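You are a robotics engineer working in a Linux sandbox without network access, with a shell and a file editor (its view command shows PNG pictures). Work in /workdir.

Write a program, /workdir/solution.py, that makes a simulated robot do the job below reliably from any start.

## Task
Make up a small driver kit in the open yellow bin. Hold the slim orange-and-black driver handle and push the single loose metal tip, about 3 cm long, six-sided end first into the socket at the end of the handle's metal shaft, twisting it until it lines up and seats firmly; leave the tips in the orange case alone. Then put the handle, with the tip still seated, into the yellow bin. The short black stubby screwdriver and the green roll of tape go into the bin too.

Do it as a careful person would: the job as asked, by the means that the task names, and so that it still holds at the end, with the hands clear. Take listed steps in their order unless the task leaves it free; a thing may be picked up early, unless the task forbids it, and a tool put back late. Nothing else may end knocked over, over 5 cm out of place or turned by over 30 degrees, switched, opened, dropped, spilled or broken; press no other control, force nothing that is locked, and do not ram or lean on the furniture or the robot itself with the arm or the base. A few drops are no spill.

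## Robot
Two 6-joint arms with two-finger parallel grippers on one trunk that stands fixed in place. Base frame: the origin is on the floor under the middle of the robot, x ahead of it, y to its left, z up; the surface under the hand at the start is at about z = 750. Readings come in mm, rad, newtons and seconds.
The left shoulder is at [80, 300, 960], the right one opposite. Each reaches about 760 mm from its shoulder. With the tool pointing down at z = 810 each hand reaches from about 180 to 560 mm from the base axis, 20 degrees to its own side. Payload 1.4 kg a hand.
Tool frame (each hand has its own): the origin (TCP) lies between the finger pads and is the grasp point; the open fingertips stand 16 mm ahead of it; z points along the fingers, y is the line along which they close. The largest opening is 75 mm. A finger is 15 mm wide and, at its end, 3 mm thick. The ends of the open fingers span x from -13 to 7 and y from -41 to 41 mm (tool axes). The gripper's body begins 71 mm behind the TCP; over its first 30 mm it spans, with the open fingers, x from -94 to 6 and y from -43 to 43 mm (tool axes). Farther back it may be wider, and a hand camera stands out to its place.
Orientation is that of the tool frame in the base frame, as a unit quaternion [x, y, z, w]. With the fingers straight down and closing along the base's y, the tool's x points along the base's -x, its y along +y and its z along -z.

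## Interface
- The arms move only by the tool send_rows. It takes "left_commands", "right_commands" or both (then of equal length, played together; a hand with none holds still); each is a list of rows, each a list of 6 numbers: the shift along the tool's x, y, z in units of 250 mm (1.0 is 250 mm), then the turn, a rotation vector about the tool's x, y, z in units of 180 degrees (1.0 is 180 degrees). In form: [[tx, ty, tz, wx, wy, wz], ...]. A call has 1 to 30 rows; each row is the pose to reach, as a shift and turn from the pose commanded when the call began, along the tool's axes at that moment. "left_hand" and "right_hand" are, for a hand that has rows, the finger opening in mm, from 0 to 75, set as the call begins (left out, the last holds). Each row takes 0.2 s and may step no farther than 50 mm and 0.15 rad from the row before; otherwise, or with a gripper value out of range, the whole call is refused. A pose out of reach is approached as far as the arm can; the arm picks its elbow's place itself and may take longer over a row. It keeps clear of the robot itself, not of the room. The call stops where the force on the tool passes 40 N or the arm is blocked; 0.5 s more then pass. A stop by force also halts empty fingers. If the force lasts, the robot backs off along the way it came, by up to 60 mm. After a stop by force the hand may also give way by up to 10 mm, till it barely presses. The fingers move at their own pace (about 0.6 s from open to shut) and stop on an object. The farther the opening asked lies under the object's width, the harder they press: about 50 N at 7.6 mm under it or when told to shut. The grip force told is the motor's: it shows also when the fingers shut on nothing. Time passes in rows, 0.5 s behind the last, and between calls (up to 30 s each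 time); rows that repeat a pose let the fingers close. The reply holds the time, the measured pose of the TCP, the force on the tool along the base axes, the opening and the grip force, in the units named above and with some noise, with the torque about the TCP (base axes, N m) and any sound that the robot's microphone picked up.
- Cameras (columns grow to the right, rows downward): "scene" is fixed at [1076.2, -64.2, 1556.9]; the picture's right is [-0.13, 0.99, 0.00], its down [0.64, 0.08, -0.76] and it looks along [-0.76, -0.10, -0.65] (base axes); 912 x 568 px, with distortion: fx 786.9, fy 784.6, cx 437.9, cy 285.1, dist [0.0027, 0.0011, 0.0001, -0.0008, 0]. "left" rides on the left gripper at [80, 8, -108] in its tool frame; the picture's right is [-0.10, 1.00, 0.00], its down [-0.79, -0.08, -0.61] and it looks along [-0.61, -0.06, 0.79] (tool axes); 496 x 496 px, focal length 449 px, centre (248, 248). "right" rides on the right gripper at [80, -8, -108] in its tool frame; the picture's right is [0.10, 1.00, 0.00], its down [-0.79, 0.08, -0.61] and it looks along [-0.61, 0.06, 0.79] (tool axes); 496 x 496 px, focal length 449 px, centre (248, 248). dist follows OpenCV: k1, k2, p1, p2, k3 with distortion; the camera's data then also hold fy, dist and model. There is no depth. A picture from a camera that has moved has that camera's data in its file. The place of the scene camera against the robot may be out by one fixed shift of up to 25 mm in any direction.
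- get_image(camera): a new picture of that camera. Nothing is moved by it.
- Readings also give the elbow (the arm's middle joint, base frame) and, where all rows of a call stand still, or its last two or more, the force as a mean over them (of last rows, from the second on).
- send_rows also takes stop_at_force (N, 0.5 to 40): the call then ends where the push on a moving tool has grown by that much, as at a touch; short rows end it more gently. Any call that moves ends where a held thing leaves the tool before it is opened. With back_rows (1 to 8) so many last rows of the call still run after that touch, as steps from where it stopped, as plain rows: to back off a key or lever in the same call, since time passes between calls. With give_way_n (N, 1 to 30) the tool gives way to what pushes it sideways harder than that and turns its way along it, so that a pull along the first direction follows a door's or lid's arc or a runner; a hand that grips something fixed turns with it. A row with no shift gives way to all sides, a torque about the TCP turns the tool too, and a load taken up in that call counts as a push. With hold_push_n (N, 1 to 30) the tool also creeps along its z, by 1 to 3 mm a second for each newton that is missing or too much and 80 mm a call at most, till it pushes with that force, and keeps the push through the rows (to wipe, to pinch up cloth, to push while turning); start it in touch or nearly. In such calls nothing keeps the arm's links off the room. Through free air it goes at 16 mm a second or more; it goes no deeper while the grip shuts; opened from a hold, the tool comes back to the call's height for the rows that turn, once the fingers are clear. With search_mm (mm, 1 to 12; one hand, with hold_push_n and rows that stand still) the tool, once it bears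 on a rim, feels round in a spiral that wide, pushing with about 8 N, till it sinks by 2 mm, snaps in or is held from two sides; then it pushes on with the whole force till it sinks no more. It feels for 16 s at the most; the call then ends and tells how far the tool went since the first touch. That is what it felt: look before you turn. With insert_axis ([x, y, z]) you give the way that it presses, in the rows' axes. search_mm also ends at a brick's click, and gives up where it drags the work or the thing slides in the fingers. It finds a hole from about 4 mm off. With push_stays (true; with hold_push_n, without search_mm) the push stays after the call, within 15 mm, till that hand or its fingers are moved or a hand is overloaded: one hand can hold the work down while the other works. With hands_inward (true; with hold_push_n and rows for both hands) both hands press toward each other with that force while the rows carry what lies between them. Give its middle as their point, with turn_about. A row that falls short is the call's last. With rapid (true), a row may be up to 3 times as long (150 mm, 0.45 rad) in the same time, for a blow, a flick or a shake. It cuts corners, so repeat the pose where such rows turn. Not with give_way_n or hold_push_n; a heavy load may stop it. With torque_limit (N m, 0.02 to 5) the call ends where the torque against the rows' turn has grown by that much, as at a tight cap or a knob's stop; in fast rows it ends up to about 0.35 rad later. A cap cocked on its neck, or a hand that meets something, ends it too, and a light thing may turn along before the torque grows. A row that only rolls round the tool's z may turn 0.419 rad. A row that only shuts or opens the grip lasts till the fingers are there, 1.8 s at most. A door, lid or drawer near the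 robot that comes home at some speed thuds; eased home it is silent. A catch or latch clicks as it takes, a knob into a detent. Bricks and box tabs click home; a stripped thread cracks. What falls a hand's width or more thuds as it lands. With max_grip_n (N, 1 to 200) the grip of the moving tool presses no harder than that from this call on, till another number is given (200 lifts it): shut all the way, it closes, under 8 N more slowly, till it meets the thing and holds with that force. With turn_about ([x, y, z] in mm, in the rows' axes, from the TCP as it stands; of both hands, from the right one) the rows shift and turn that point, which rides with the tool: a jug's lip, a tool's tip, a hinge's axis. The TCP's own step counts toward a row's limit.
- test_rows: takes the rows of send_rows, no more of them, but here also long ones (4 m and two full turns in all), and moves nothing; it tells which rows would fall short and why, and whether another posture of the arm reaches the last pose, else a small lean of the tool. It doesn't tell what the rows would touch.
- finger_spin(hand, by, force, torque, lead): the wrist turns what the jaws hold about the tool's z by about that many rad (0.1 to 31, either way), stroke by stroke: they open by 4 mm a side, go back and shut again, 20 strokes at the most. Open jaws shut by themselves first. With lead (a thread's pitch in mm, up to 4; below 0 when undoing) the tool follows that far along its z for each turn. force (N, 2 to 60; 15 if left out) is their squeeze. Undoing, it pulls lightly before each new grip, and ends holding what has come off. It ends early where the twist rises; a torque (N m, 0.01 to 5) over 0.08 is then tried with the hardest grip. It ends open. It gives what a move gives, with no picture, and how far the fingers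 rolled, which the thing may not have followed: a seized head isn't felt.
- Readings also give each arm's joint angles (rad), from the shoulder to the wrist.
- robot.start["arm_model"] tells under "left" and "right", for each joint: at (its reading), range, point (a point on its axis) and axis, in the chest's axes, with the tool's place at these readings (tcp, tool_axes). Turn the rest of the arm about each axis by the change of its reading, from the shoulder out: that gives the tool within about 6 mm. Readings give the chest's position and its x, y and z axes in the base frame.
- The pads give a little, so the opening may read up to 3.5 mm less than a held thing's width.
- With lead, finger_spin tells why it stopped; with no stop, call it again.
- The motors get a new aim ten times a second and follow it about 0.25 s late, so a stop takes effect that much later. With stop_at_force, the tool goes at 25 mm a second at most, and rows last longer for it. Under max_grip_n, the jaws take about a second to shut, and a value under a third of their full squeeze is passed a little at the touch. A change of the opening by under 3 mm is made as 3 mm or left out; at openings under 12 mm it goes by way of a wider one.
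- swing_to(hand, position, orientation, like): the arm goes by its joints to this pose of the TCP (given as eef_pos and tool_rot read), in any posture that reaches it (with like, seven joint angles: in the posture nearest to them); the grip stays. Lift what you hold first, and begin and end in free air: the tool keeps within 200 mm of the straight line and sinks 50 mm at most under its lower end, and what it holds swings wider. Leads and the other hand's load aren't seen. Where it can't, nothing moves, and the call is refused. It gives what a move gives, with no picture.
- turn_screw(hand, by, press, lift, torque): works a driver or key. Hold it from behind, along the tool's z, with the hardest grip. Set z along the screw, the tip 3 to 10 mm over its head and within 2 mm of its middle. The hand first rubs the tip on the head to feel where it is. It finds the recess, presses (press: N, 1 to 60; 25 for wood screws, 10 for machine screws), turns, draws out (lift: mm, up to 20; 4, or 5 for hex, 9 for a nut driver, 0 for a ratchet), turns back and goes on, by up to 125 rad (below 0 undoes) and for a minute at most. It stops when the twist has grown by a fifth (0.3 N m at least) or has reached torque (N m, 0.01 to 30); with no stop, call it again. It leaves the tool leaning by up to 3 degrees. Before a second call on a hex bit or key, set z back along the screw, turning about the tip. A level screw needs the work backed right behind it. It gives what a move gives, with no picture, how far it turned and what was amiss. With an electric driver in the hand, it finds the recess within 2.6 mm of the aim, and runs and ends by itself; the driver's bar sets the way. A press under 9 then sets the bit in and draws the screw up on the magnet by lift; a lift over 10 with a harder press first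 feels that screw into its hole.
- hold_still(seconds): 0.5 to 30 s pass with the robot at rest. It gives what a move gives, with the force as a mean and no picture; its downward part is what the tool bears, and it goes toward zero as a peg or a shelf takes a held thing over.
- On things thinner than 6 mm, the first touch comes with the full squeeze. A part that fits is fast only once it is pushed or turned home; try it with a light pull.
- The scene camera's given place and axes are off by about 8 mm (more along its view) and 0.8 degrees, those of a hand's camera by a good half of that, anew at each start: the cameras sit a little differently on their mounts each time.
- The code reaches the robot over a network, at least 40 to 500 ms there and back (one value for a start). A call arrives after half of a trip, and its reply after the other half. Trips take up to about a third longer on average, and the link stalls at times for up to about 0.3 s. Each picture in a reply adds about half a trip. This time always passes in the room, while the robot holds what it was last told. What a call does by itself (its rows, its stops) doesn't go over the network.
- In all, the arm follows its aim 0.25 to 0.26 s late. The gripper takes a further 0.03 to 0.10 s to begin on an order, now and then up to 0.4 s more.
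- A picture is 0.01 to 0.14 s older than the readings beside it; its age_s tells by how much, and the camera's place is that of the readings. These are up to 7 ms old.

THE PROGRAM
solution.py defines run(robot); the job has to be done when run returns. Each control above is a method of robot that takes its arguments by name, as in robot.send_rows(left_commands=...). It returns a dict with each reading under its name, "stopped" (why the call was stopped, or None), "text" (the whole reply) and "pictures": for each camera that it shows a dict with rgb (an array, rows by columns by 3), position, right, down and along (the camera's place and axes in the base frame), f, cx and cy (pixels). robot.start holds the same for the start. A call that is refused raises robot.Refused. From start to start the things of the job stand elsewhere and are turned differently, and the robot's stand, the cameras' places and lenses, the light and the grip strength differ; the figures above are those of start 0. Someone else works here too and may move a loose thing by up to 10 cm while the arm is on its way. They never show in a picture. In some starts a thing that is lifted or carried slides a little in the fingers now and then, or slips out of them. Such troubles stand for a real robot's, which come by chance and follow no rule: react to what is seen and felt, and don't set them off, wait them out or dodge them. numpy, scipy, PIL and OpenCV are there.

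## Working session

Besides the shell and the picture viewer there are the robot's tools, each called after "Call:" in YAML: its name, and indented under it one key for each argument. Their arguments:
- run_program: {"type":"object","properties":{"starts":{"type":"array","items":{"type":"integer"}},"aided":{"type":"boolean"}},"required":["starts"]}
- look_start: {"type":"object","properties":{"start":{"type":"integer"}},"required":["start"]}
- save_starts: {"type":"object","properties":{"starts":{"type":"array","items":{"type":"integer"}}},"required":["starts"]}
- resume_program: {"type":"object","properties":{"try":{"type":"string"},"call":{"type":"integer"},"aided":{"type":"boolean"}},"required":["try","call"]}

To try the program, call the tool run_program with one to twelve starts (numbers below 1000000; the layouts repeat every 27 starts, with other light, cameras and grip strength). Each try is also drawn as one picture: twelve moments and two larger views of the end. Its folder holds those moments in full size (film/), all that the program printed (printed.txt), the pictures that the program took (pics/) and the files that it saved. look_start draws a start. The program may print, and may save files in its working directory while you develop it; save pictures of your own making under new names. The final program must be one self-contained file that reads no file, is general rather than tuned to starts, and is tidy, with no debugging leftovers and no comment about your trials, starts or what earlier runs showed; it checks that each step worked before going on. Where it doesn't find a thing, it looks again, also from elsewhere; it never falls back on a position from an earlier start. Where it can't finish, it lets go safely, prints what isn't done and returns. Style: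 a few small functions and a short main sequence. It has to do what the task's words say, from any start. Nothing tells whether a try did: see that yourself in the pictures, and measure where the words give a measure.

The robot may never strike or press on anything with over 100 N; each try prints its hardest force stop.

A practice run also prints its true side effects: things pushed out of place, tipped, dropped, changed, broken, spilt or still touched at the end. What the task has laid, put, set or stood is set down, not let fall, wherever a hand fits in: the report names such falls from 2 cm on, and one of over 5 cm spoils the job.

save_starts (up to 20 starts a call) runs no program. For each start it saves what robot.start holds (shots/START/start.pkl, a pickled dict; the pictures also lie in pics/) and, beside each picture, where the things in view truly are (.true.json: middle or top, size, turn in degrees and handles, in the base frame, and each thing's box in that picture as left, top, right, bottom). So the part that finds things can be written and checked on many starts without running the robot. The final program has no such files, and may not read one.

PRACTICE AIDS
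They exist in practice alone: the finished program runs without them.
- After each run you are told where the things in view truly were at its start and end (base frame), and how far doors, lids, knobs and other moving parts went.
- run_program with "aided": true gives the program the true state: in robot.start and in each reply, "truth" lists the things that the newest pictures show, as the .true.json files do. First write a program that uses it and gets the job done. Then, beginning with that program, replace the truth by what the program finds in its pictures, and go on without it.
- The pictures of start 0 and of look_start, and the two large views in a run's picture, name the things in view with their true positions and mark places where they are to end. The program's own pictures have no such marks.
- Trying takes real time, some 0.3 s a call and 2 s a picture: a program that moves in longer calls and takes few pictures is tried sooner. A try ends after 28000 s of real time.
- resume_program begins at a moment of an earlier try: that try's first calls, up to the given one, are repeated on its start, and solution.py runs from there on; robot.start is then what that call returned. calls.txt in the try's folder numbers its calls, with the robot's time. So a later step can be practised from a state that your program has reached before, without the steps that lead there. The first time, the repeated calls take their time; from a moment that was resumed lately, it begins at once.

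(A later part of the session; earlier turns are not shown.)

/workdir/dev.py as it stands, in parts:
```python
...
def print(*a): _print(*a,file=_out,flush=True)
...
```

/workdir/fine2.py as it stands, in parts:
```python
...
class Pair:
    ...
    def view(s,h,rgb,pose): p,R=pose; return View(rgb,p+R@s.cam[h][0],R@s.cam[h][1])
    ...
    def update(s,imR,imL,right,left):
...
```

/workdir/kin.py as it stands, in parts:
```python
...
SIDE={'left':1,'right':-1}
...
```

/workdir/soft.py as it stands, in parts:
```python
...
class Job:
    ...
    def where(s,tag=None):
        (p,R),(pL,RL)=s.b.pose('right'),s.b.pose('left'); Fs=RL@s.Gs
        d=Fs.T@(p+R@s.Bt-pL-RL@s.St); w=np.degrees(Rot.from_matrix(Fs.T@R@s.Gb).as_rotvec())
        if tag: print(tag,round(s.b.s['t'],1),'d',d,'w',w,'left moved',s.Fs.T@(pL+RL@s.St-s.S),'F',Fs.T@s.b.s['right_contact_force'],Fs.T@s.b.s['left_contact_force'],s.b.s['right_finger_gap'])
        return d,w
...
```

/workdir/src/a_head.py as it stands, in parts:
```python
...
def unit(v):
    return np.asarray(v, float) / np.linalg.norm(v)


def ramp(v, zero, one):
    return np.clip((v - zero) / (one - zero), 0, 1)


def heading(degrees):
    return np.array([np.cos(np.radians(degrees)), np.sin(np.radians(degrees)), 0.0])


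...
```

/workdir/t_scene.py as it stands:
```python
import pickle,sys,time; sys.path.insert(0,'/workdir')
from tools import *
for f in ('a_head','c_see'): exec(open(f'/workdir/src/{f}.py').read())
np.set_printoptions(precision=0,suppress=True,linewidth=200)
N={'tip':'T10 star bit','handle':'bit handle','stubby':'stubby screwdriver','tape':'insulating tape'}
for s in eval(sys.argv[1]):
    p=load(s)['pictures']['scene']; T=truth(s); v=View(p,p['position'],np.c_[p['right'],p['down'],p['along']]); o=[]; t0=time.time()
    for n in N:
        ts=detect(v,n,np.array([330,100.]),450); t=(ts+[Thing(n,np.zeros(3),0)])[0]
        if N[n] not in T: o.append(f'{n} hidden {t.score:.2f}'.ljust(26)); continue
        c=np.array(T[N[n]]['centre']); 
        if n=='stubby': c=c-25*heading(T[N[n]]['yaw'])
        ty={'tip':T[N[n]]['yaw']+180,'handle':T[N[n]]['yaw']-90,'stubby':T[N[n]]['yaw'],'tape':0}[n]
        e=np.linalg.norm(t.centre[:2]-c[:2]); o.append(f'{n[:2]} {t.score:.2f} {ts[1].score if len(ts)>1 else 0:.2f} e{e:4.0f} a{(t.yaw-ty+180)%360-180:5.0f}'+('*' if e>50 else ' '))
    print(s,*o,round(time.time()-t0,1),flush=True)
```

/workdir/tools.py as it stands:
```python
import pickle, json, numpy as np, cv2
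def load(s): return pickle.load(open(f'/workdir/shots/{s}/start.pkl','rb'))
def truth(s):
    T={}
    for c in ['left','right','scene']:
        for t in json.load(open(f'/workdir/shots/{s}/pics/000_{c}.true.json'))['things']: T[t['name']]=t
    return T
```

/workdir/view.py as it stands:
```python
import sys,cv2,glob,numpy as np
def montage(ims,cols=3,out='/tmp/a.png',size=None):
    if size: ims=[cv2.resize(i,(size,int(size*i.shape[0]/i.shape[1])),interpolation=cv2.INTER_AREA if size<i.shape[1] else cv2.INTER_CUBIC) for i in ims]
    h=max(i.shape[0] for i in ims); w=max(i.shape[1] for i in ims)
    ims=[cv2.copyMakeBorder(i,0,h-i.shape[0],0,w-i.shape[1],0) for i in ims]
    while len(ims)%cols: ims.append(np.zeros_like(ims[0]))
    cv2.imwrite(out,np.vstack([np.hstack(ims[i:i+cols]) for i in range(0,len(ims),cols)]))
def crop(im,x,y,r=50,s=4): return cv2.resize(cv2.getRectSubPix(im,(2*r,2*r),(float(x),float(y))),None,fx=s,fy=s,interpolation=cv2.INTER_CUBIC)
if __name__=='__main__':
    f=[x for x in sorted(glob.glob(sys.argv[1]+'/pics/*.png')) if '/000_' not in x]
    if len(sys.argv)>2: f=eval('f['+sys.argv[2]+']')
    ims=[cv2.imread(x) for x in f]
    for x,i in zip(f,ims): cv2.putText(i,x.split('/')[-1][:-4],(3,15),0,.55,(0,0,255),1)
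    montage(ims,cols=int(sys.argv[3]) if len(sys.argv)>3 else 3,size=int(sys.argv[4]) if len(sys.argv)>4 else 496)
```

View /tmp/a.png

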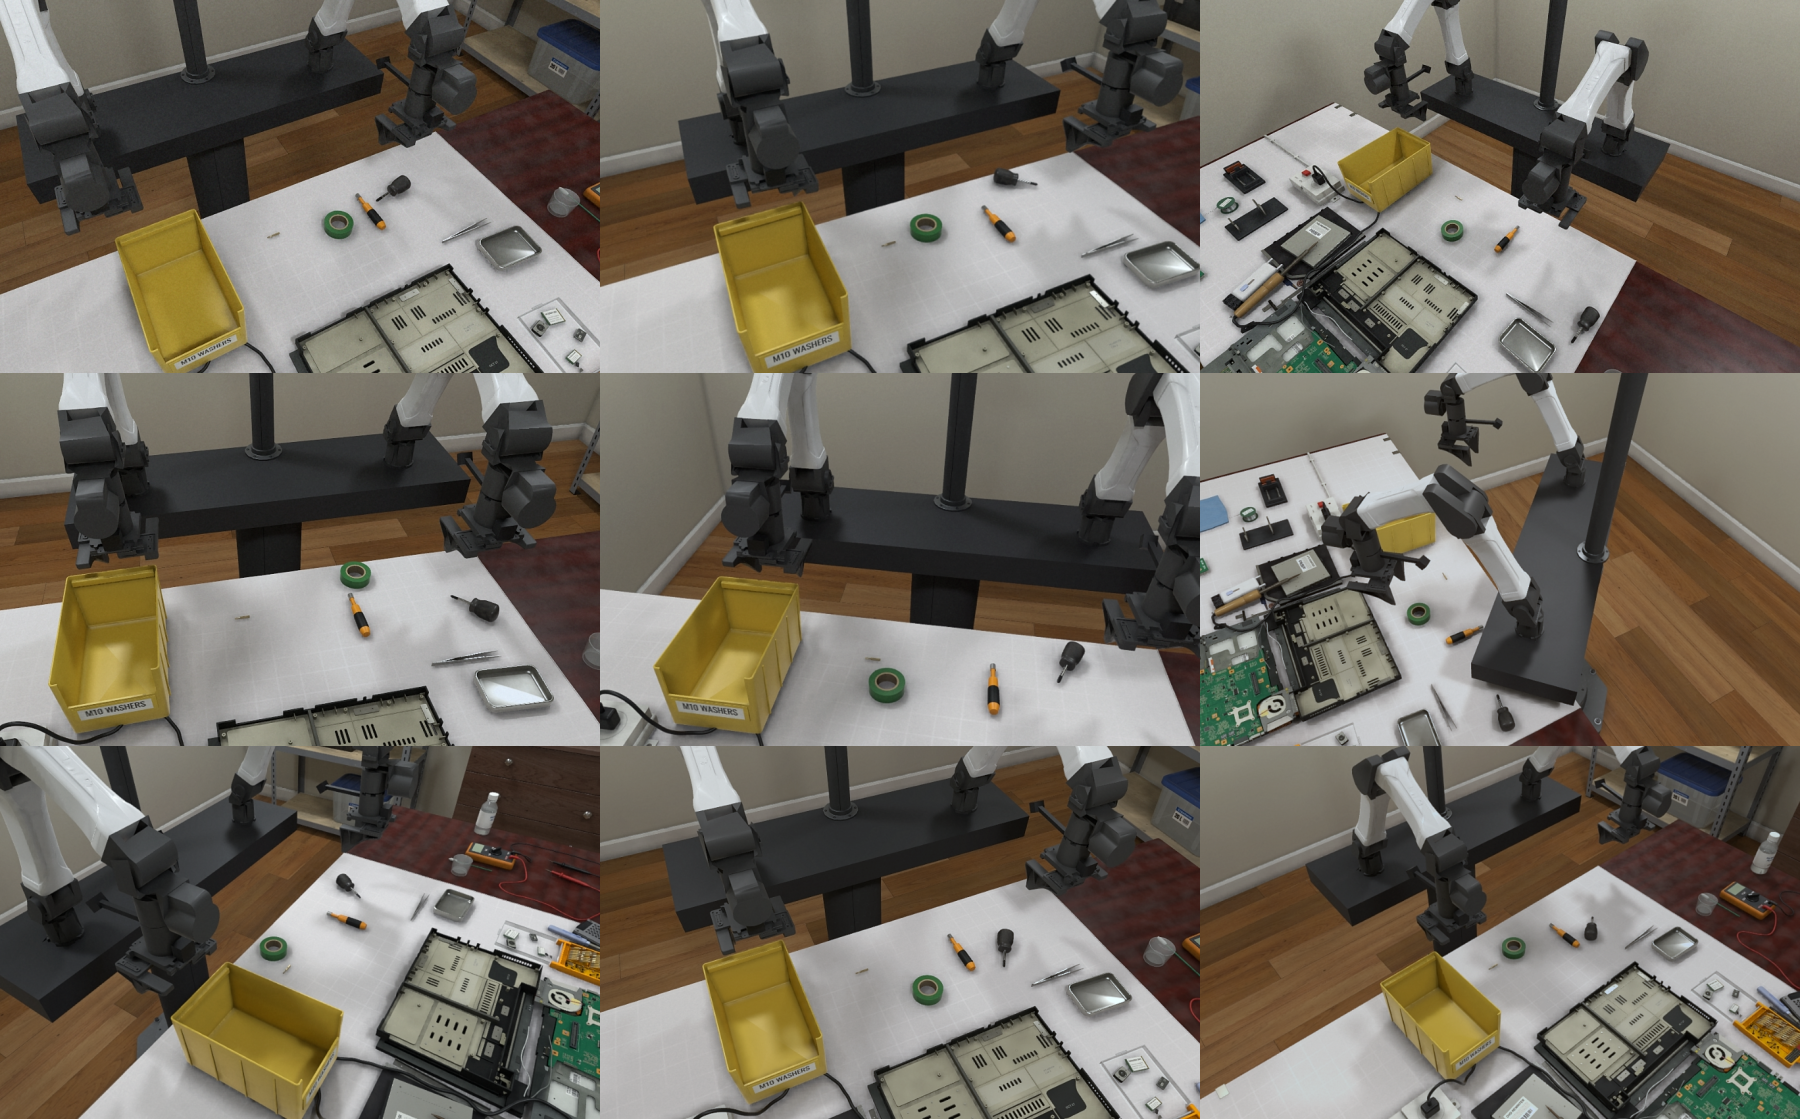

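```bash
cd /workdir; cat > src/c_see.py <<'E'
# ---------------------------------------------------------------- pictures

class View:
    """A picture with its camera. Colours are scaled so that the pale mat is white."""

    def __init__(self, picture, origin, axes):
        self.origin, self.axes = origin, axes
        self.focal = np.array([picture["f"], picture.get("fy", picture["f"])])
        self.centre = np.array([picture["cx"], picture["cy"]]) - 0.5
        self.dist = picture.get("dist", np.zeros(5))
        rgb = picture["rgb"].astype(np.float32)
        top = rgb.max(2)
        pale = rgb.min(2) > 0.68 * top
        pale &= top >= np.percentile(top[pale], 70)
        self.image = rgb / np.median(rgb[pale], 0)
        self.open = np.ones(top.shape, np.float32)

    def mask_fingers(self, pose, gap):
        """Mark where the camera's own gripper hides the room."""
        p, R = pose
        rows, columns = np.indices(self.open.shape)
        flat = (np.stack([columns, rows], -1) - self.centre) / self.focal
        eye, ray = (self.origin - p) @ R, np.dstack([flat, self.open]) @ self.axes.T @ R
        step = (eye[0] - 9) / np.maximum(-ray[..., 0], 1e-3)
        y, z = eye[1] + ray[..., 1] * step, eye[2] + ray[..., 2] * step
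        y_far = abs(eye[1] + ray[..., 1] * step * (1.2 + (16 - z) / 100))
        beside = abs(y) > gap / 2 + 8 + (16 - z) / 2.5
        self.open *= (z > 19) | ((z > -66) & ((y_far < gap / 2) | beside))

    def pixel(self, points):
        u = ((points - self.origin) @ self.axes).astype(np.float32)
        x, y = np.moveaxis(np.clip(u[..., :2] / np.maximum(u[..., 2:], 1), -1.3, 1.3), -1, 0)
        k1, k2, p1, p2, k3 = self.dist
        r = x * x + y * y
        k = 1 + r * (k1 + r * (k2 + r * k3))
        bent = [x * k + 2 * p1 * x * y + p2 * (r + 2 * x * x), y * k + 2 * p2 * x * y + p1 * (r + 2 * y * y)]
        return (np.stack(bent, -1) * self.focal + self.centre).astype(np.float32)

    def sample(self, points):
        return cv2.remap(self.image, self.pixel(points), None, cv2.INTER_LINEAR)

    def rate(self, colour, points, hidden):
        """How well a table of points shows a colour, from 0 to 1; `hidden` for those out of sight."""
        pixels = self.pixel(points)
        seen = cv2.remap(self.open, pixels, None, cv2.INTER_NEAREST)
        return np.where(seen, colour(cv2.remap(self.image, pixels, None, cv2.INTER_LINEAR)), hidden)

    def strip(self, start, along, across, s, t):
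        return self.sample(start + s[:, None, None] * along + t[None, :, None] * across)

    def frame(self, point, axis):
        """For a rod through a point: the direction across it in the picture, and that toward the camera."""
        across = unit(np.cross(axis, point - self.origin))
        return across, np.cross(axis, across)


def light(c):
    return (c[..., 0] + c[..., 1] + c[..., 2]) / 3


def warmth(c):
    return (c[..., 0] - c[..., 2]) / (c[..., 0] + c[..., 2] + 0.1)


def hue(c):
    return (c[..., 1] - c[..., 2]) / np.maximum(c[..., 0] - c[..., 2], 0.02)


def orange(c):
    return ramp(warmth(c), 0.25, 0.45) * ramp(hue(c), 0.75, 0.65) * ramp(c[..., 0], 0.35, 0.5)


def yellow(c):
    return ramp(warmth(c), 0.2, 0.35) * ramp(hue(c), 0.6, 0.7)


def brass(c):
    return ramp(warmth(c), 0.02, 0.12) * ramp(warmth(c), 0.6, 0.45) * ramp(hue(c), 0.35, 0.55)


def green(c):
    return ramp((c[..., 1] - np.maximum(c[..., 0], c[..., 2])) / (c[..., 1] + 0.05), 0.08, 0.22)


def black(c):
    return ramp(light(c), 0.55, 0.38) * ramp(abs(c[..., 0] - c[..., 1]), 0.07, 0.035)


def dark(c):
    return ramp(light(c), 0.9, 0.5)


def mat(c):
    return ramp(light(c), 0.3, 0.5) * ramp(abs(warmth(c)), 0.16, 0.06) * (1 - green(c))


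def other_than(colour):
    return lambda c: 1 - colour(c)


# ---------------------------------------------------------------- finding things on the table

def band(start, end, radius):
    """Points on the near side of a cylinder, as (along, across, toward the camera)."""
    return np.array([(s, radius * t, radius * np.sqrt(1 - t * t))
                     for s in np.linspace(start, end, 8) for t in (-0.85, -0.45, 0, 0.45, 0.85)])


def flanks(colour, start, end, offset):
    """The ground on either side of a rod."""
    return [(colour, np.array([(s, side * (offset + k), 0) for s in np.linspace(start, end, 8) for k in (0, 2)]))
            for side in (-1, 1)]


def ring(height, radii, start=0, end=360):
    return np.array([(height, *(r * heading(a))[:2]) for r in radii for a in np.arange(start, end, 15)])


@dataclass
class Shape:
    """A turned body: its radius, its ends along its axis, the height of its middle over the table, and
    the colours that groups of points show. The first colour is the one that catches the eye."""
    radius: float
    ends: tuple
    height: float
    marks: list


SHAPES = {  # the axis points to the tip's six-sided end, the handle's socket, the stubby's blade
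    "tip": Shape(2.2, (-14, 14), 2, [
        (brass, band(-2, 13, 2)), (brass, band(-13, -4, 1)), *flanks(mat, -2, 14, 3.5), *flanks(mat, -14, -4, 2.3),
        (mat, band(15.5, 18, 2)), (mat, band(-18, -15.5, 1))]),
    "handle": Shape(9, (-52, 68), 9, [
        (orange, band(-2, 18, 8.5)), (orange, band(23, 39, 3.6)), (black, band(-39, -4, 9)),
        (orange, band(-50, -42, 7)), *flanks(other_than(orange), 24, 50, 5), *flanks(mat, -40, 15, 11)]),
    "stubby": Shape(17.5, (-20, 70), 17, [
        (black, band(-17, 17, 17)), (black, band(20, 30, 12)), (dark, band(57, 68, 2)),
        *flanks(other_than(black), -15, 15, 20), *flanks(other_than(black), 40, 70, 5),
        (other_than(black), band(-31, -24, 10) * [1, 1, 0])]),
    "tape": Shape(31, (0, 0), 9.5, [
        (green, ring(9.5, (23, 26, 30))), (other_than(green), ring(9.5, (12, 19.5))),
        (other_than(green), np.r_[ring(9.5, (33,), 180), ring(-9.5, (33,), 0, 180)])]),
}


@dataclass
class Thing:
    name: str
    centre: np.ndarray
    yaw: float
    score: float = 0.0


def grid(reach, step):
    """Level offsets up to `reach` either way, as a table."""
    steps = np.arange(-int(reach / step), int(reach / step) + 1) * step
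    return np.stack(np.meshgrid(steps, steps, [0], indexing="ij"), -1)[:, :, 0]


def match(view, name, centre, step, yaws):
    """The best fit of a thing's shape within four steps of `centre`."""
    axes = [UP if name == "tape" else heading(yaw) for yaw in yaws]
    frames = np.array([[axis, *view.frame(centre, axis)] for axis in axes])
    centres = centre + grid(4 * step, step).reshape(-1, 3)
    score = 1.0
    for colour, marks in SHAPES[name].marks:
        points = (centres[:, None, None] + marks @ frames).reshape(-1, len(marks), 3)
        score = score * np.sqrt(0.02 + 0.98 * view.rate(colour, points, 0.5).mean(1))
    best = score >= 0.995 * score.max()
    place, turn = np.divmod(np.flatnonzero(best)[best.sum() // 2], len(yaws))
    return Thing(name, centres[place], yaws[turn], score.max())


def refine(view, thing):
    for step, turn in ((1.0, 3), (0.4, 1)):
        yaws = thing.yaw + turn * np.arange(-3, 4)
        yaws = {"tape": [0], "tip": [*yaws, *yaws + 180]}.get(thing.name, yaws)
        thing = match(view, thing.name, thing.centre, step, yaws)
    return thing


def detect(view, name, centre, reach):
    """What looks like the named thing within `reach` of `centre`, the best fit first."""
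    shape = SHAPES[name]
    step = min(3.0, shape.radius / 2.2)
    points = np.array([centre[0], centre[1], TABLE + shape.height]) + grid(reach, step)
    blob = cv2.GaussianBlur(view.rate(shape.marks[0][0], points, 0), (0, 0), shape.radius / step)
    blob *= cv2.GaussianBlur(view.rate(mat, points, 0.8), (0, 0), min(3 * shape.radius, 40) / step) ** 3
    peaks = (blob == ndimage.maximum_filter(blob, int(30 / step))) & (blob > 0.005)
    yaws = [0] if name == "tape" else np.arange(0, 360, 10)
    found = [match(view, name, point, step * (1 + (name == "tip")), yaws)
             for point in points[peaks][np.argsort(-blob[peaks])[:6]]]
    found = sorted(found, key=lambda thing: -thing.score)[:2]
    return sorted((refine(view, thing) for thing in found), key=lambda thing: -thing.score)

E
python t_scene.py 'range(0,40)'
```

```text
0 ti 0.79 0.23 e  32 a    1  ha 0.79 0.30 e  31 a   -1  st 0.81 0.40 e  35 a   -1  ta 0.65 0.00 e  27 a    0  2.5
1 ti 0.87 0.42 e  22 a   -1  ha 0.65 0.26 e  15 a    1  st 0.89 0.47 e  18 a    4  ta 0.44 0.00 e  70 a    0* 2.2
2 ti 0.81 0.48 e  24 a -180  ha 0.74 0.11 e  25 a    0  st 0.82 0.47 e  24 a    0  ta 1.00 0.00 e  25 a    0  1.9
3 ti 0.66 0.53 e  34 a  178  ha 0.58 0.09 e  35 a   -1  st 0.86 0.43 e  30 a   -4  ta 0.98 0.00 e  32 a    0  1.9
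4 ti 0.63 0.48 e  13 a    7  ha 0.82 0.28 e  15 a    0  st 0.90 0.51 e  19 a    3  ta 1.00 0.00 e  15 a    0  2.1
5 ti 0.86 0.25 e  14 a    1  ha 0.69 0.36 e  15 a    1  st 0.56 0.35 e  20 a  -10  ta 0.51 0.00 e  19 a    0  2.0
6 ti 0.81 0.46 e  23 a -178  ha 0.76 0.29 e  30 a   -1  st 0.53 0.44 e 372 a    4* ta 0.54 0.00 e  14 a    0  2.0
7 ti 0.86 0.14 e  19 a    2  ha 0.71 0.34 e  13 a    1  st 0.74 0.37 e  20 a  151  ta 0.51 0.00 e  30 a    0  1.9
8 ti 0.78 0.56 e  20 a -180  ha 0.72 0.10 e  16 a   -2  st 0.85 0.48 e  14 a   -1  ta 1.00 0.00 e  16 a    0  2.1
9 ti 0.54 0.44 e  26 a   -8  ha 0.70 0.11 e  24 a    0  st 0.93 0.45 e  29 a    2  ta 0.96 0.00 e  24 a    0  1.9
10 ti 0.60 0.48 e  21 a  177  ha 0.53 0.08 e  23 a    1  st 0.49 0.46 e 438 a  -48* ta 0.98 0.00 e  21 a    0  2.4
11 ti 0.51 0.47 e 329 a  -89* ha 0.75 0.13 e  37 a    0  st 0.91 0.54 e  36 a    1  ta 0.53 0.00 e  29 a    0  1.9
12 ti 0.86 0.41 e  10 a    5  ha 0.72 0.35 e  12 a   -1  st 0.39 0.35 e 578 a  124* ta 0.51 0.00 e  25 a    0  2.7
13 ti 0.73 0.51 e   3 a  178  ha 0.66 0.08 e   4 a   -1  st 0.68 0.49 e   4 a   -5  ta 0.52 0.00 e   8 a    0  1.9
14 ti 0.90 0.90 e  31 a    0  ha 0.83 0.33 e  31 a    0  st 0.92 0.47 e  26 a    4  ta 0.45 0.00 e  25 a    0  2.5
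15 ti 0.87 0.28 e  20 a    0  ha 0.73 0.34 e  21 a    0  st 0.87 0.41 e  17 a    5  ta 0.42 0.00 e  46 a    0  1.9
16 ti 0.78 0.43 e  24 a  179  ha 0.80 0.11 e  25 a   -1  st 0.90 0.36 e  22 a   -3  ta 1.00 0.00 e  24 a    0  2.1
17 ti 0.89 0.42 e  29 a    1  ha 0.86 0.11 e  30 a    0  st 0.88 0.48 e  31 a    2  ta 1.00 0.00 e  27 a    0  2.0
18 ti 0.81 0.20 e  21 a -180  ha 0.71 0.32 e  19 a    1  st 0.65 0.48 e  42 a -158  ta 0.68 0.00 e  25 a    0  2.0
19 ti 0.72 0.60 e  26 a  179  ha 0.63 0.10 e  29 a    0  st 0.48 0.46 e 462 a  115* ta 0.98 0.00 e  27 a    0  1.9
20 ti 0.60 0.47 e  17 a -179  ha 0.62 0.24 e  15 a    0  st 0.67 0.46 e   7 a    0  ta 0.84 0.00 e  15 a    0  2.0
21 ti 0.79 0.43 e  38 a -180  ha 0.71 0.33 e  32 a    0  st 0.74 0.49 e  31 a   -3  ta 0.55 0.00 e  26 a    0  1.9
22 ti 0.67 0.47 e  24 a    0  ha 0.29 0.06 e  24 a    0  st 0.97 0.61 e  26 a   -1  ta 0.97 0.49 e  24 a    0  2.2
23 ti 0.82 0.51 e  16 a -180  ha 0.20 0.08 e  11 a    0  st 0.91 0.37 e  13 a    3  ta 0.48 0.00 e   7 a    0  1.9
24 ti 0.88 0.36 e  19 a    2  ha 0.81 0.31 e  18 a    0  st 0.83 0.41 e  20 a   -5  ta 0.43 0.00 e  64 a    0* 2.4
25 ti 0.66 0.46 e  36 a  178  ha 0.62 0.09 e  40 a    0  st 0.60 0.48 e  41 a    3  ta 0.45 0.00 e  88 a    0* 1.9
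26 ti 0.70 0.51 e  42 a -180  ha 0.66 0.10 e  46 a    0  st 0.52 0.44 e  58 a   -9* ta 0.48 0.00 e   3 a    0  2.2
27 ti 0.72 0.46 e  20 a  179  ha 0.60 0.11 e  19 a    0  st 0.54 0.43 e 418 a    2* ta 0.90 0.00 e  20 a    0  1.9
28 ti 0.74 0.47 e  27 a -179  ha 0.72 0.10 e  27 a    1  st 0.70 0.50 e  23 a    0  ta 0.44 0.00 e  77 a    0* 2.6
29 ti 0.94 0.94 e  20 a    2  ha 0.66 0.31 e  21 a   -1  st 0.70 0.47 e  13 a    2  ta 0.61 0.00 e  15 a    0  1.9
30 ti 0.87 0.47 e  28 a    1  ha 0.65 0.22 e  32 a    0  st 0.64 0.44 e  34 a   -3  ta 0.96 0.00 e  31 a    0  1.9
31 ti 0.86 0.46 e  11 a    0  ha 0.72 0.29 e  11 a    0  st 0.93 0.55 e  10 a    3  ta 1.00 0.00 e  10 a    0  2.3
32 ti 0.81 0.52 e  42 a -180  ha 0.70 0.25 e  42 a    0  st 0.70 0.48 e  43 a   -4  ta 0.53 0.00 e  37 a    0  1.9
33 ti 0.71 0.58 e   9 a -179  ha 0.61 0.09 e  11 a    0  st 0.54 0.42 e 492 a  -50* ta 1.00 0.00 e   9 a    0  1.9
34 ti 0.73 0.55 e  30 a  179  ha 0.64 0.10 e  34 a    0  st 0.69 0.42 e  28 a   -1  ta 0.70 0.00 e  32 a    0  2.4
35 ti 0.81 0.73 e  35 a -179  ha 0.60 0.10 e  38 a    0  st 0.53 0.41 e  30 a   -2  ta 0.53 0.00 e  25 a    0  1.9
36 ti 0.61 0.43 e  20 a  -10  ha 0.88 0.11 e  22 a    0  st 0.99 0.46 e  24 a    1  ta 1.00 0.00 e  21 a    0  2.4
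37 ti 0.73 0.42 e  38 a  179  ha 0.62 0.32 e  37 a    1  st 0.56 0.38 e  72 a  121* ta 0.96 0.00 e  36 a    0  1.9
38 ti 0.70 0.46 e  31 a -179  ha 0.73 0.10 e  37 a    2  st 0.54 0.44 e  80 a  -48* ta 0.62 0.00 e  27 a    0  2.3
39 ti 0.75 0.72 e  21 a    1  ha 0.65 0.08 e  25 a    0  st 0.49 0.36 e 459 a -148* ta 0.97 0.00 e  22 a    0  1.8
```

```bash
cd /workdir; python - <<'E'
s=open('src/c_see.py').read()
s=s.replace('''    blob *= cv2.GaussianBlur(view.rate(mat, points, 0.8), (0, 0), min(3 * shape.radius, 40) / step) ** 3
    peaks = (blob == ndimage.maximum_filter(blob, int(30 / step))) & (blob > 0.005)
''','''    peaks = (blob == ndimage.maximum_filter(blob, int(30 / step))) & (blob > 0.02)
    blob *= cv2.GaussianBlur(view.rate(mat, points, 0.8), (0, 0), min(3 * shape.radius, 40) / step) ** 3
''')
open('src/c_see.py','w').write(s)
E
python t_scene.py 'range(0,40)' | cut -c1-2,29-200
cat > t_hand.py <<'E'
import pickle,sys,time; sys.path.insert(0,'/workdir')
from tools import *
for f in ('a_head','c_see'): exec(open(f'/workdir/src/{f}.py').read())
np.set_printoptions(precision=0,suppress=True,linewidth=200)
N={'tip':'T10 star bit','handle':'bit handle','stubby':'stubby screwdriver','tape':'insulating tape'}
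def mount(h):
    s=SIDE[h]; a=unit([-.6095,-.06*s,.7905]); r=unit(np.cross(a,[0,0,1.]))
    r=r*np.sign(r[1]); return np.array([79.5,8.0*s,-108.0]),np.c_[r,np.cross(a,r),a]
def hv(h,rep,st):
    p,R=np.array(st[h+'_eef_pos']),Rotation.from_quat(st[h+'_tool_rot']).as_matrix(); o,A=mount(h)
    v=View(rep['pictures'][h],p+R@o,R@A); v.mask_fingers((p,R),st[h+'_finger_gap']); return v
if __name__=='__main__':
  for s in (1,6,10,13,22):
    L=pickle.load(open(f'runs/019_start{s}/log.pkl','rb')); T={}
    for h,rep,st in L: T.update({t['name']:t for t in rep['truth']})
    for k,(h,rep,st) in enumerate(L):
        if h=='scene': continue
        v=hv(h,rep,st); o=[]
        for n in N:
            ts=detect(v,n,np.array(st[h+'_eef_pos']),300); t=(ts+[Thing(n,np.zeros(3),0)])[0]
            c=np.array(T[N[n]]['centre'])
            if n=='stubby': c=c-25*heading(T[N[n]]['yaw'])
            vis=v.rate(lambda c:np.ones(c.shape[:2]),c[None,None],0)[0,0]
            ty={'tip':T[N[n]]['yaw']+180,'handle':T[N[n]]['yaw']-90,'stubby':T[N[n]]['yaw'],'tape':0}[n]
            e=np.linalg.norm(t.centre[:2]-c[:2])
            o.append((f'{n[:2]} {t.score:.2f} e{e:3.0f} a{(t.yaw-ty+180)%360-180:5.0f}' if e<50 else f'{n[:2]} ({t.score:.2f})'+(' MISS' if vis else '')).ljust(20))
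        print(s,k,h[0],*o,flush=True)
E
python t_hand.py
```

```text
0  ha 0.79 0.30 e  31 a   -1  st 0.81 0.40 e  35 a   -1  ta 1.00 0.00 e  31 a    0  2.5
1  ha 0.70 0.26 e  16 a    1  st 0.89 0.47 e  18 a    4  ta 0.98 0.00 e  20 a    0  2.0
2  ha 0.77 0.24 e  25 a    0  st 0.82 0.47 e  24 a    0  ta 1.00 0.00 e  25 a    0  2.1
3  ha 0.58 0.09 e  35 a   -1  st 0.86 0.43 e  30 a   -4  ta 0.98 0.00 e  33 a    0  1.9
4  ha 0.82 0.28 e  15 a    0  st 0.90 0.44 e  19 a    3  ta 1.00 0.00 e  15 a    0  1.9
5  ha 0.77 0.36 e  15 a    1  st 0.56 0.35 e  20 a  -10  ta 1.00 0.00 e  15 a    0  2.2
6  ha 0.76 0.30 e  30 a   -1  st 0.53 0.44 e 374 a   -7* ta 1.00 0.00 e  26 a    0  1.9
7  ha 0.76 0.34 e  15 a    1  st 0.74 0.43 e  20 a  151  ta 1.00 0.00 e  18 a    0  2.2
8  ha 0.72 0.10 e  16 a   -2  st 0.85 0.41 e  14 a   -1  ta 1.00 0.34 e  16 a    0  1.9
9  ha 0.77 0.21 e  25 a    0  st 0.93 0.49 e  29 a    2  ta 0.96 0.00 e  24 a    0  2.1
10  ha 0.54 0.08 e  22 a    1  st 0.49 0.46 e 438 a  -48* ta 0.98 0.00 e  21 a    0  1.9
11* ha 0.75 0.23 e  37 a    0  st 0.91 0.54 e  36 a    1  ta 0.99 0.47 e  37 a    0  2.2
12  ha 0.72 0.35 e  14 a   -1  st 0.39 0.35 e 578 a  124* ta 1.00 0.00 e  12 a    0  2.0
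13  ha 0.66 0.08 e   4 a   -1  st 0.68 0.49 e   4 a   -5  ta 0.99 0.00 e   6 a    0  2.3
14  ha 0.83 0.32 e  31 a    0  st 0.92 0.41 e  26 a    4  ta 1.00 0.00 e  33 a    0  1.9
15  ha 0.73 0.34 e  21 a    0  st 0.87 0.41 e  17 a    5  ta 0.93 0.00 e  20 a    0  1.9
16  ha 0.80 0.21 e  25 a   -1  st 0.90 0.37 e  22 a   -3  ta 1.00 0.00 e  24 a    0  2.3
17  ha 0.86 0.26 e  30 a    0  st 0.88 0.48 e  31 a    2  ta 1.00 0.00 e  27 a    0  1.9
18  ha 0.75 0.32 e  21 a    1  st 0.69 0.48 e  35 a  169  ta 1.00 0.00 e  21 a    0  2.1
19  ha 0.63 0.18 e  29 a    0  st 0.48 0.46 e 462 a  115* ta 0.98 0.29 e  27 a    0  1.7
20  ha 0.62 0.24 e  15 a    0  st 0.67 0.47 e   7 a    0  ta 0.97 0.00 e  16 a    0  2.1
21  ha 0.79 0.33 e  31 a    0  st 0.74 0.49 e  31 a   -3  ta 1.00 0.00 e  34 a    0  1.7
22  ha 0.29 0.07 e  24 a    0  st 0.97 0.56 e  26 a   -1  ta 0.98 0.47 e  24 a    0  1.7
23  ha 0.20 0.08 e  11 a    0  st 0.91 0.37 e  13 a    3  ta 1.00 0.00 e  16 a    0  1.9
24  ha 0.81 0.31 e  18 a    0  st 0.83 0.36 e  20 a   -5  ta 1.00 0.00 e  17 a    0  2.0
25  ha 0.62 0.09 e  40 a    0  st 0.60 0.43 e  41 a    3  ta 0.98 0.00 e  38 a    0  1.7
26  ha 0.66 0.10 e  46 a    0  st 0.52 0.44 e  58 a   -9* ta 1.00 0.00 e  46 a    0  2.0
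27  ha 0.64 0.20 e  21 a    0  st 0.54 0.52 e 418 a    2* ta 0.92 0.00 e  19 a    0  1.7
28  ha 0.72 0.10 e  27 a    1  st 0.70 0.49 e  23 a    0  ta 0.99 0.00 e  29 a    0  2.1
29  ha 0.75 0.31 e  19 a   -1  st 0.70 0.47 e  13 a    2  ta 1.00 0.00 e  19 a    0  1.9
30  ha 0.73 0.22 e  30 a    0  st 0.64 0.45 e  34 a   -3  ta 0.96 0.47 e  31 a    0  2.4
31  ha 0.77 0.29 e  10 a    0  st 0.93 0.54 e  10 a    3  ta 1.00 0.00 e  10 a    0  1.9
32  ha 0.70 0.25 e  42 a    0  st 0.70 0.45 e  43 a   -4  ta 0.96 0.00 e  44 a    0  2.3
33  ha 0.61 0.09 e  11 a    0  st 0.54 0.42 e 492 a  -50* ta 1.00 0.00 e   9 a    0  1.9
34  ha 0.64 0.10 e  34 a    0  st 0.69 0.42 e  28 a   -1  ta 0.98 0.00 e  31 a    0  2.3
35  ha 0.63 0.20 e  35 a    0  st 0.53 0.43 e  30 a   -2  ta 1.00 0.00 e  35 a    0  1.9
36  ha 0.88 0.24 e  22 a    0  st 0.99 0.49 e  24 a    1  ta 1.00 0.00 e  21 a    0  2.2
37  ha 0.65 0.32 e  38 a    1  st 0.39 0.38 e 441 a   22* ta 0.96 0.00 e  36 a    0  1.9
38  ha 0.73 0.09 e  37 a    2  st 0.54 0.33 e  80 a  -48* ta 1.00 0.00 e  32 a    0  2.4
39  ha 0.65 0.08 e  25 a    0  st 0.42 0.41 e 306 a  172* ta 0.97 0.26 e  22 a    0  2.0
1 1 l ti (0.18)            ha (0.09)            st 0.46 e 16 a   16  ta (0.00)           
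1 2 l ti 0.39 e 19 a -173  ha 0.89 e 15 a    1  st 0.93 e  5 a    0  ta 0.49 e 15 a    0 
1 3 l ti 0.88 e 24 a    2  ha 0.46 e 11 a    1  st (0.40)            ta 0.99 e 20 a    0 
1 4 l ti (0.19)            ha 0.97 e  4 a    2  st (0.47)            ta (0.00)           
1 5 l ti (0.35)            ha (0.17)            st 0.92 e  1 a    0  ta (0.00)           
1 6 l ti 1.00 e 11 a    3  ha (0.04)            st (0.38)            ta 1.00 e 11 a    0 
1 7 r ti (0.20)            ha (0.10)            st (0.42)            ta (0.00)           
1 8 r ti (0.14)            ha (0.10)            st (0.23)            ta 0.93 e 13 a    0 
1 9 r ti (0.39)            ha 0.71 e 32 a    2  st (0.50)            ta 1.00 e 18 a    0 
1 10 r ti 0.92 e 12 a   -2  ha 0.57 e 26 a    0  st (0.51)            ta 1.00 e 12 a    0 
1 11 r ti 0.99 e 10 a   -1  ha (0.00)            st (0.31)            ta 0.82 e 10 a    0 
1 12 r ti (0.12)            ha (0.05)            st (0.35)            ta (0.00)           
6 1 l ti (0.15)            ha (0.07)            st (0.44)            ta (0.33)           
6 2 l ti (0.53)            ha 0.38 e 16 a   -2  st 0.37 e 11 a    4  ta (0.00)           
6 3 l ti 0.80 e 23 a  178  ha 0.47 e 18 a   -3  st (0.48)            ta 0.98 e 20 a    0 
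6 4 l ti (0.14)            ha 0.81 e  4 a   -2  st (0.44)            ta 0.51 e  8 a    0 
6 5 l ti (0.11)            ha 0.10 e 40 a  -38  st 0.92 e  7 a    0  ta (0.00)           
6 6 l ti 0.36 e 10 a  178  ha (0.06)            st (0.19)            ta 1.00 e  7 a    0 
6 7 r ti (0.30)            ha (0.08)            st (0.43)            ta (0.00)           
6 8 r ti 0.96 e 10 a    0  ha (0.09)            st (0.33)            ta 0.96 e  9 a    0 
6 9 r ti 0.76 e 15 a   -2  ha 0.73 e 15 a    1  st (0.46)            ta 0.97 e 13 a    0 
6 10 r ti 0.21 e 11 a -154  ha 0.19 e  2 a    5  st (0.27)            ta 0.93 e  3 a    0 
6 11 r ti 0.74 e  2 a    1  ha (0.00)            st (0.21)            ta 0.51 e  7 a    0 
6 12 r ti (0.16)            ha (0.05)            st (0.44)            ta (0.00)           
10 1 l ti (0.17)            ha (0.08)            st 0.80 e 12 a   -6  ta (0.00)           
10 2 l ti 0.84 e 17 a   -1  ha 0.78 e 15 a   -3  st (0.46)            ta 0.45 e 19 a    0 
10 3 l ti 0.74 e 21 a  179  ha 0.13 e 29 a  -28  st (0.31)            ta (0.00)           
10 4 l ti (0.14)            ha 0.82 e  9 a   -3  st (0.42)            ta (0.43)           
10 5 l ti (0.13)            ha (0.02)            st 0.81 e  4 a   -7  ta (0.00)           
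10 6 l ti (0.50)            ha (0.00)            st (0.34)            ta 1.00 e 10 a    0 
10 7 r ti (0.23)            ha (0.08)            st (0.37)            ta (0.00)           
10 8 r ti 0.62 e 15 a  171  ha (0.10)            st (0.43)            ta (0.00)           
10 9 r ti 0.88 e 19 a   -2  ha (0.09) MISS       st (0.52)            ta 0.83 e 24 a    0 
10 10 r ti (0.63)            ha (0.19) MISS       st (0.47)            ta 0.76 e 30 a    0 
10 11 r ti 1.00 e 15 a    0  ha (0.00)            st (0.45)            ta 0.95 e 19 a    0 
10 12 r ti (0.16)            ha (0.08)            st (0.42)            ta 0.48 e 25 a    0 
13 1 l ti (0.12)            ha (0.05)            st (0.65)            ta (0.29)           
13 2 l ti (0.62)            ha 0.40 e 35 a    4  st 0.92 e 27 a    1  ta 0.75 e 29 a    0 
13 3 l ti (0.85) MISS       ha 0.33 e 31 a    0  st (0.49) MISS       ta 0.93 e 30 a    0 
13 4 l ti (0.20)            ha 0.71 e 17 a    0  st (0.43)            ta (0.00)           
13 5 l ti (0.53)            ha 0.26 e 23 a    5  st 0.92 e 13 a    0  ta (0.00)           
13 6 l ti (0.15)            ha 0.14 e 24 a  -31  st (0.30)            ta 0.94 e 19 a    0 
13 7 r ti (0.34)            ha (0.16)            st (0.62)            ta (0.00)           
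13 8 r ti 0.87 e 13 a    2  ha 0.20 e 21 a    3  st (0.27)            ta (0.00)           
13 9 r ti 0.63 e  9 a    3  ha 0.60 e 15 a    1  st 0.58 e 31 a    3  ta 0.69 e 15 a    0 
13 10 r ti (0.25)            ha 0.40 e  5 a    2  st 0.74 e 19 a    1  ta 1.00 e  7 a    0 
13 11 r ti 0.92 e  7 a    1  ha (0.00)            st (0.22)            ta (0.00)           
13 12 r ti (0.47)            ha (0.09)            st (0.46)            ta (0.00)           
22 1 l ti (0.70)            ha (0.00)            st (0.31)            ta 0.80 e 16 a    0 
22 2 l ti 0.96 e  3 a   -5  ha (0.01)            st (0.34)            ta 1.00 e 17 a    0 
22 3 l ti 0.82 e 30 a   -4  ha (0.08)            st (0.38)            ta (0.00)           
22 4 l ti (0.15)            ha 0.58 e  5 a   -6  st (0.46)            ta 0.98 e 17 a    0 
22 5 l ti (0.23)            ha (0.10)            st (0.24) MISS       ta (0.00)           
22 6 l ti (0.45)            ha (0.00)            st (0.31)            ta 1.00 e  4 a    0 
22 7 r ti (0.41)            ha (0.02)            st (0.17)            ta (0.00)           
22 8 r ti (0.32)            ha (0.08)            st (0.20)            ta (0.00)           
22 9 r ti 0.54 e 36 a   -2  ha (0.06)            st (0.33)            ta (0.00)           
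22 10 r ti (0.46)            ha (0.18)            st (0.53)            ta 0.63 e 39 a    0 
22 11 r ti (0.44)            ha (0.16)            st (0.52)            ta 0.64 e 38 a    0 
22 12 r ti 0.98 e 35 a   -1  ha (0.10)            st (0.20)            ta (0.00)           
```

```bash
cd /workdir; cat > /tmp/d.py <<'E'
import sys; sys.path.insert(0,'/workdir')
from t_hand import *
from view import montage
ims=[]
for s,k,n in ((13,3,'tip'),(22,1,'tip'),(10,10,'tip'),(22,5,'stubby'),(13,1,'stubby'),(13,7,'stubby'),(6,11,'tip'),(22,4,'handle')):
    h,rep,st=pickle.load(open(f'runs/019_start{s}/log.pkl','rb'))[k]; v=hv(h,rep,st)
    im=np.ascontiguousarray(rep['pictures'][h]['rgb'][...,::-1]); im[cv2.Canny((v.open*255).astype(np.uint8),50,100)>0]=(255,255,0)
    for t in detect(v,n,np.array(st[h+'_eef_pos']),300):
        u=v.pixel(np.array([t.centre,t.centre+30*heading(t.yaw)])).astype(int); cv2.circle(im,tuple(u[0].tolist()),14,(0,0,255)); cv2.putText(im,f'{t.score:.2f}',tuple((u[0]+15).tolist()),0,.5,(0,0,255))
    ims.append(im)
montage(ims,4,size=450)
E
python /tmp/d.py
```

```text
(no output)
```

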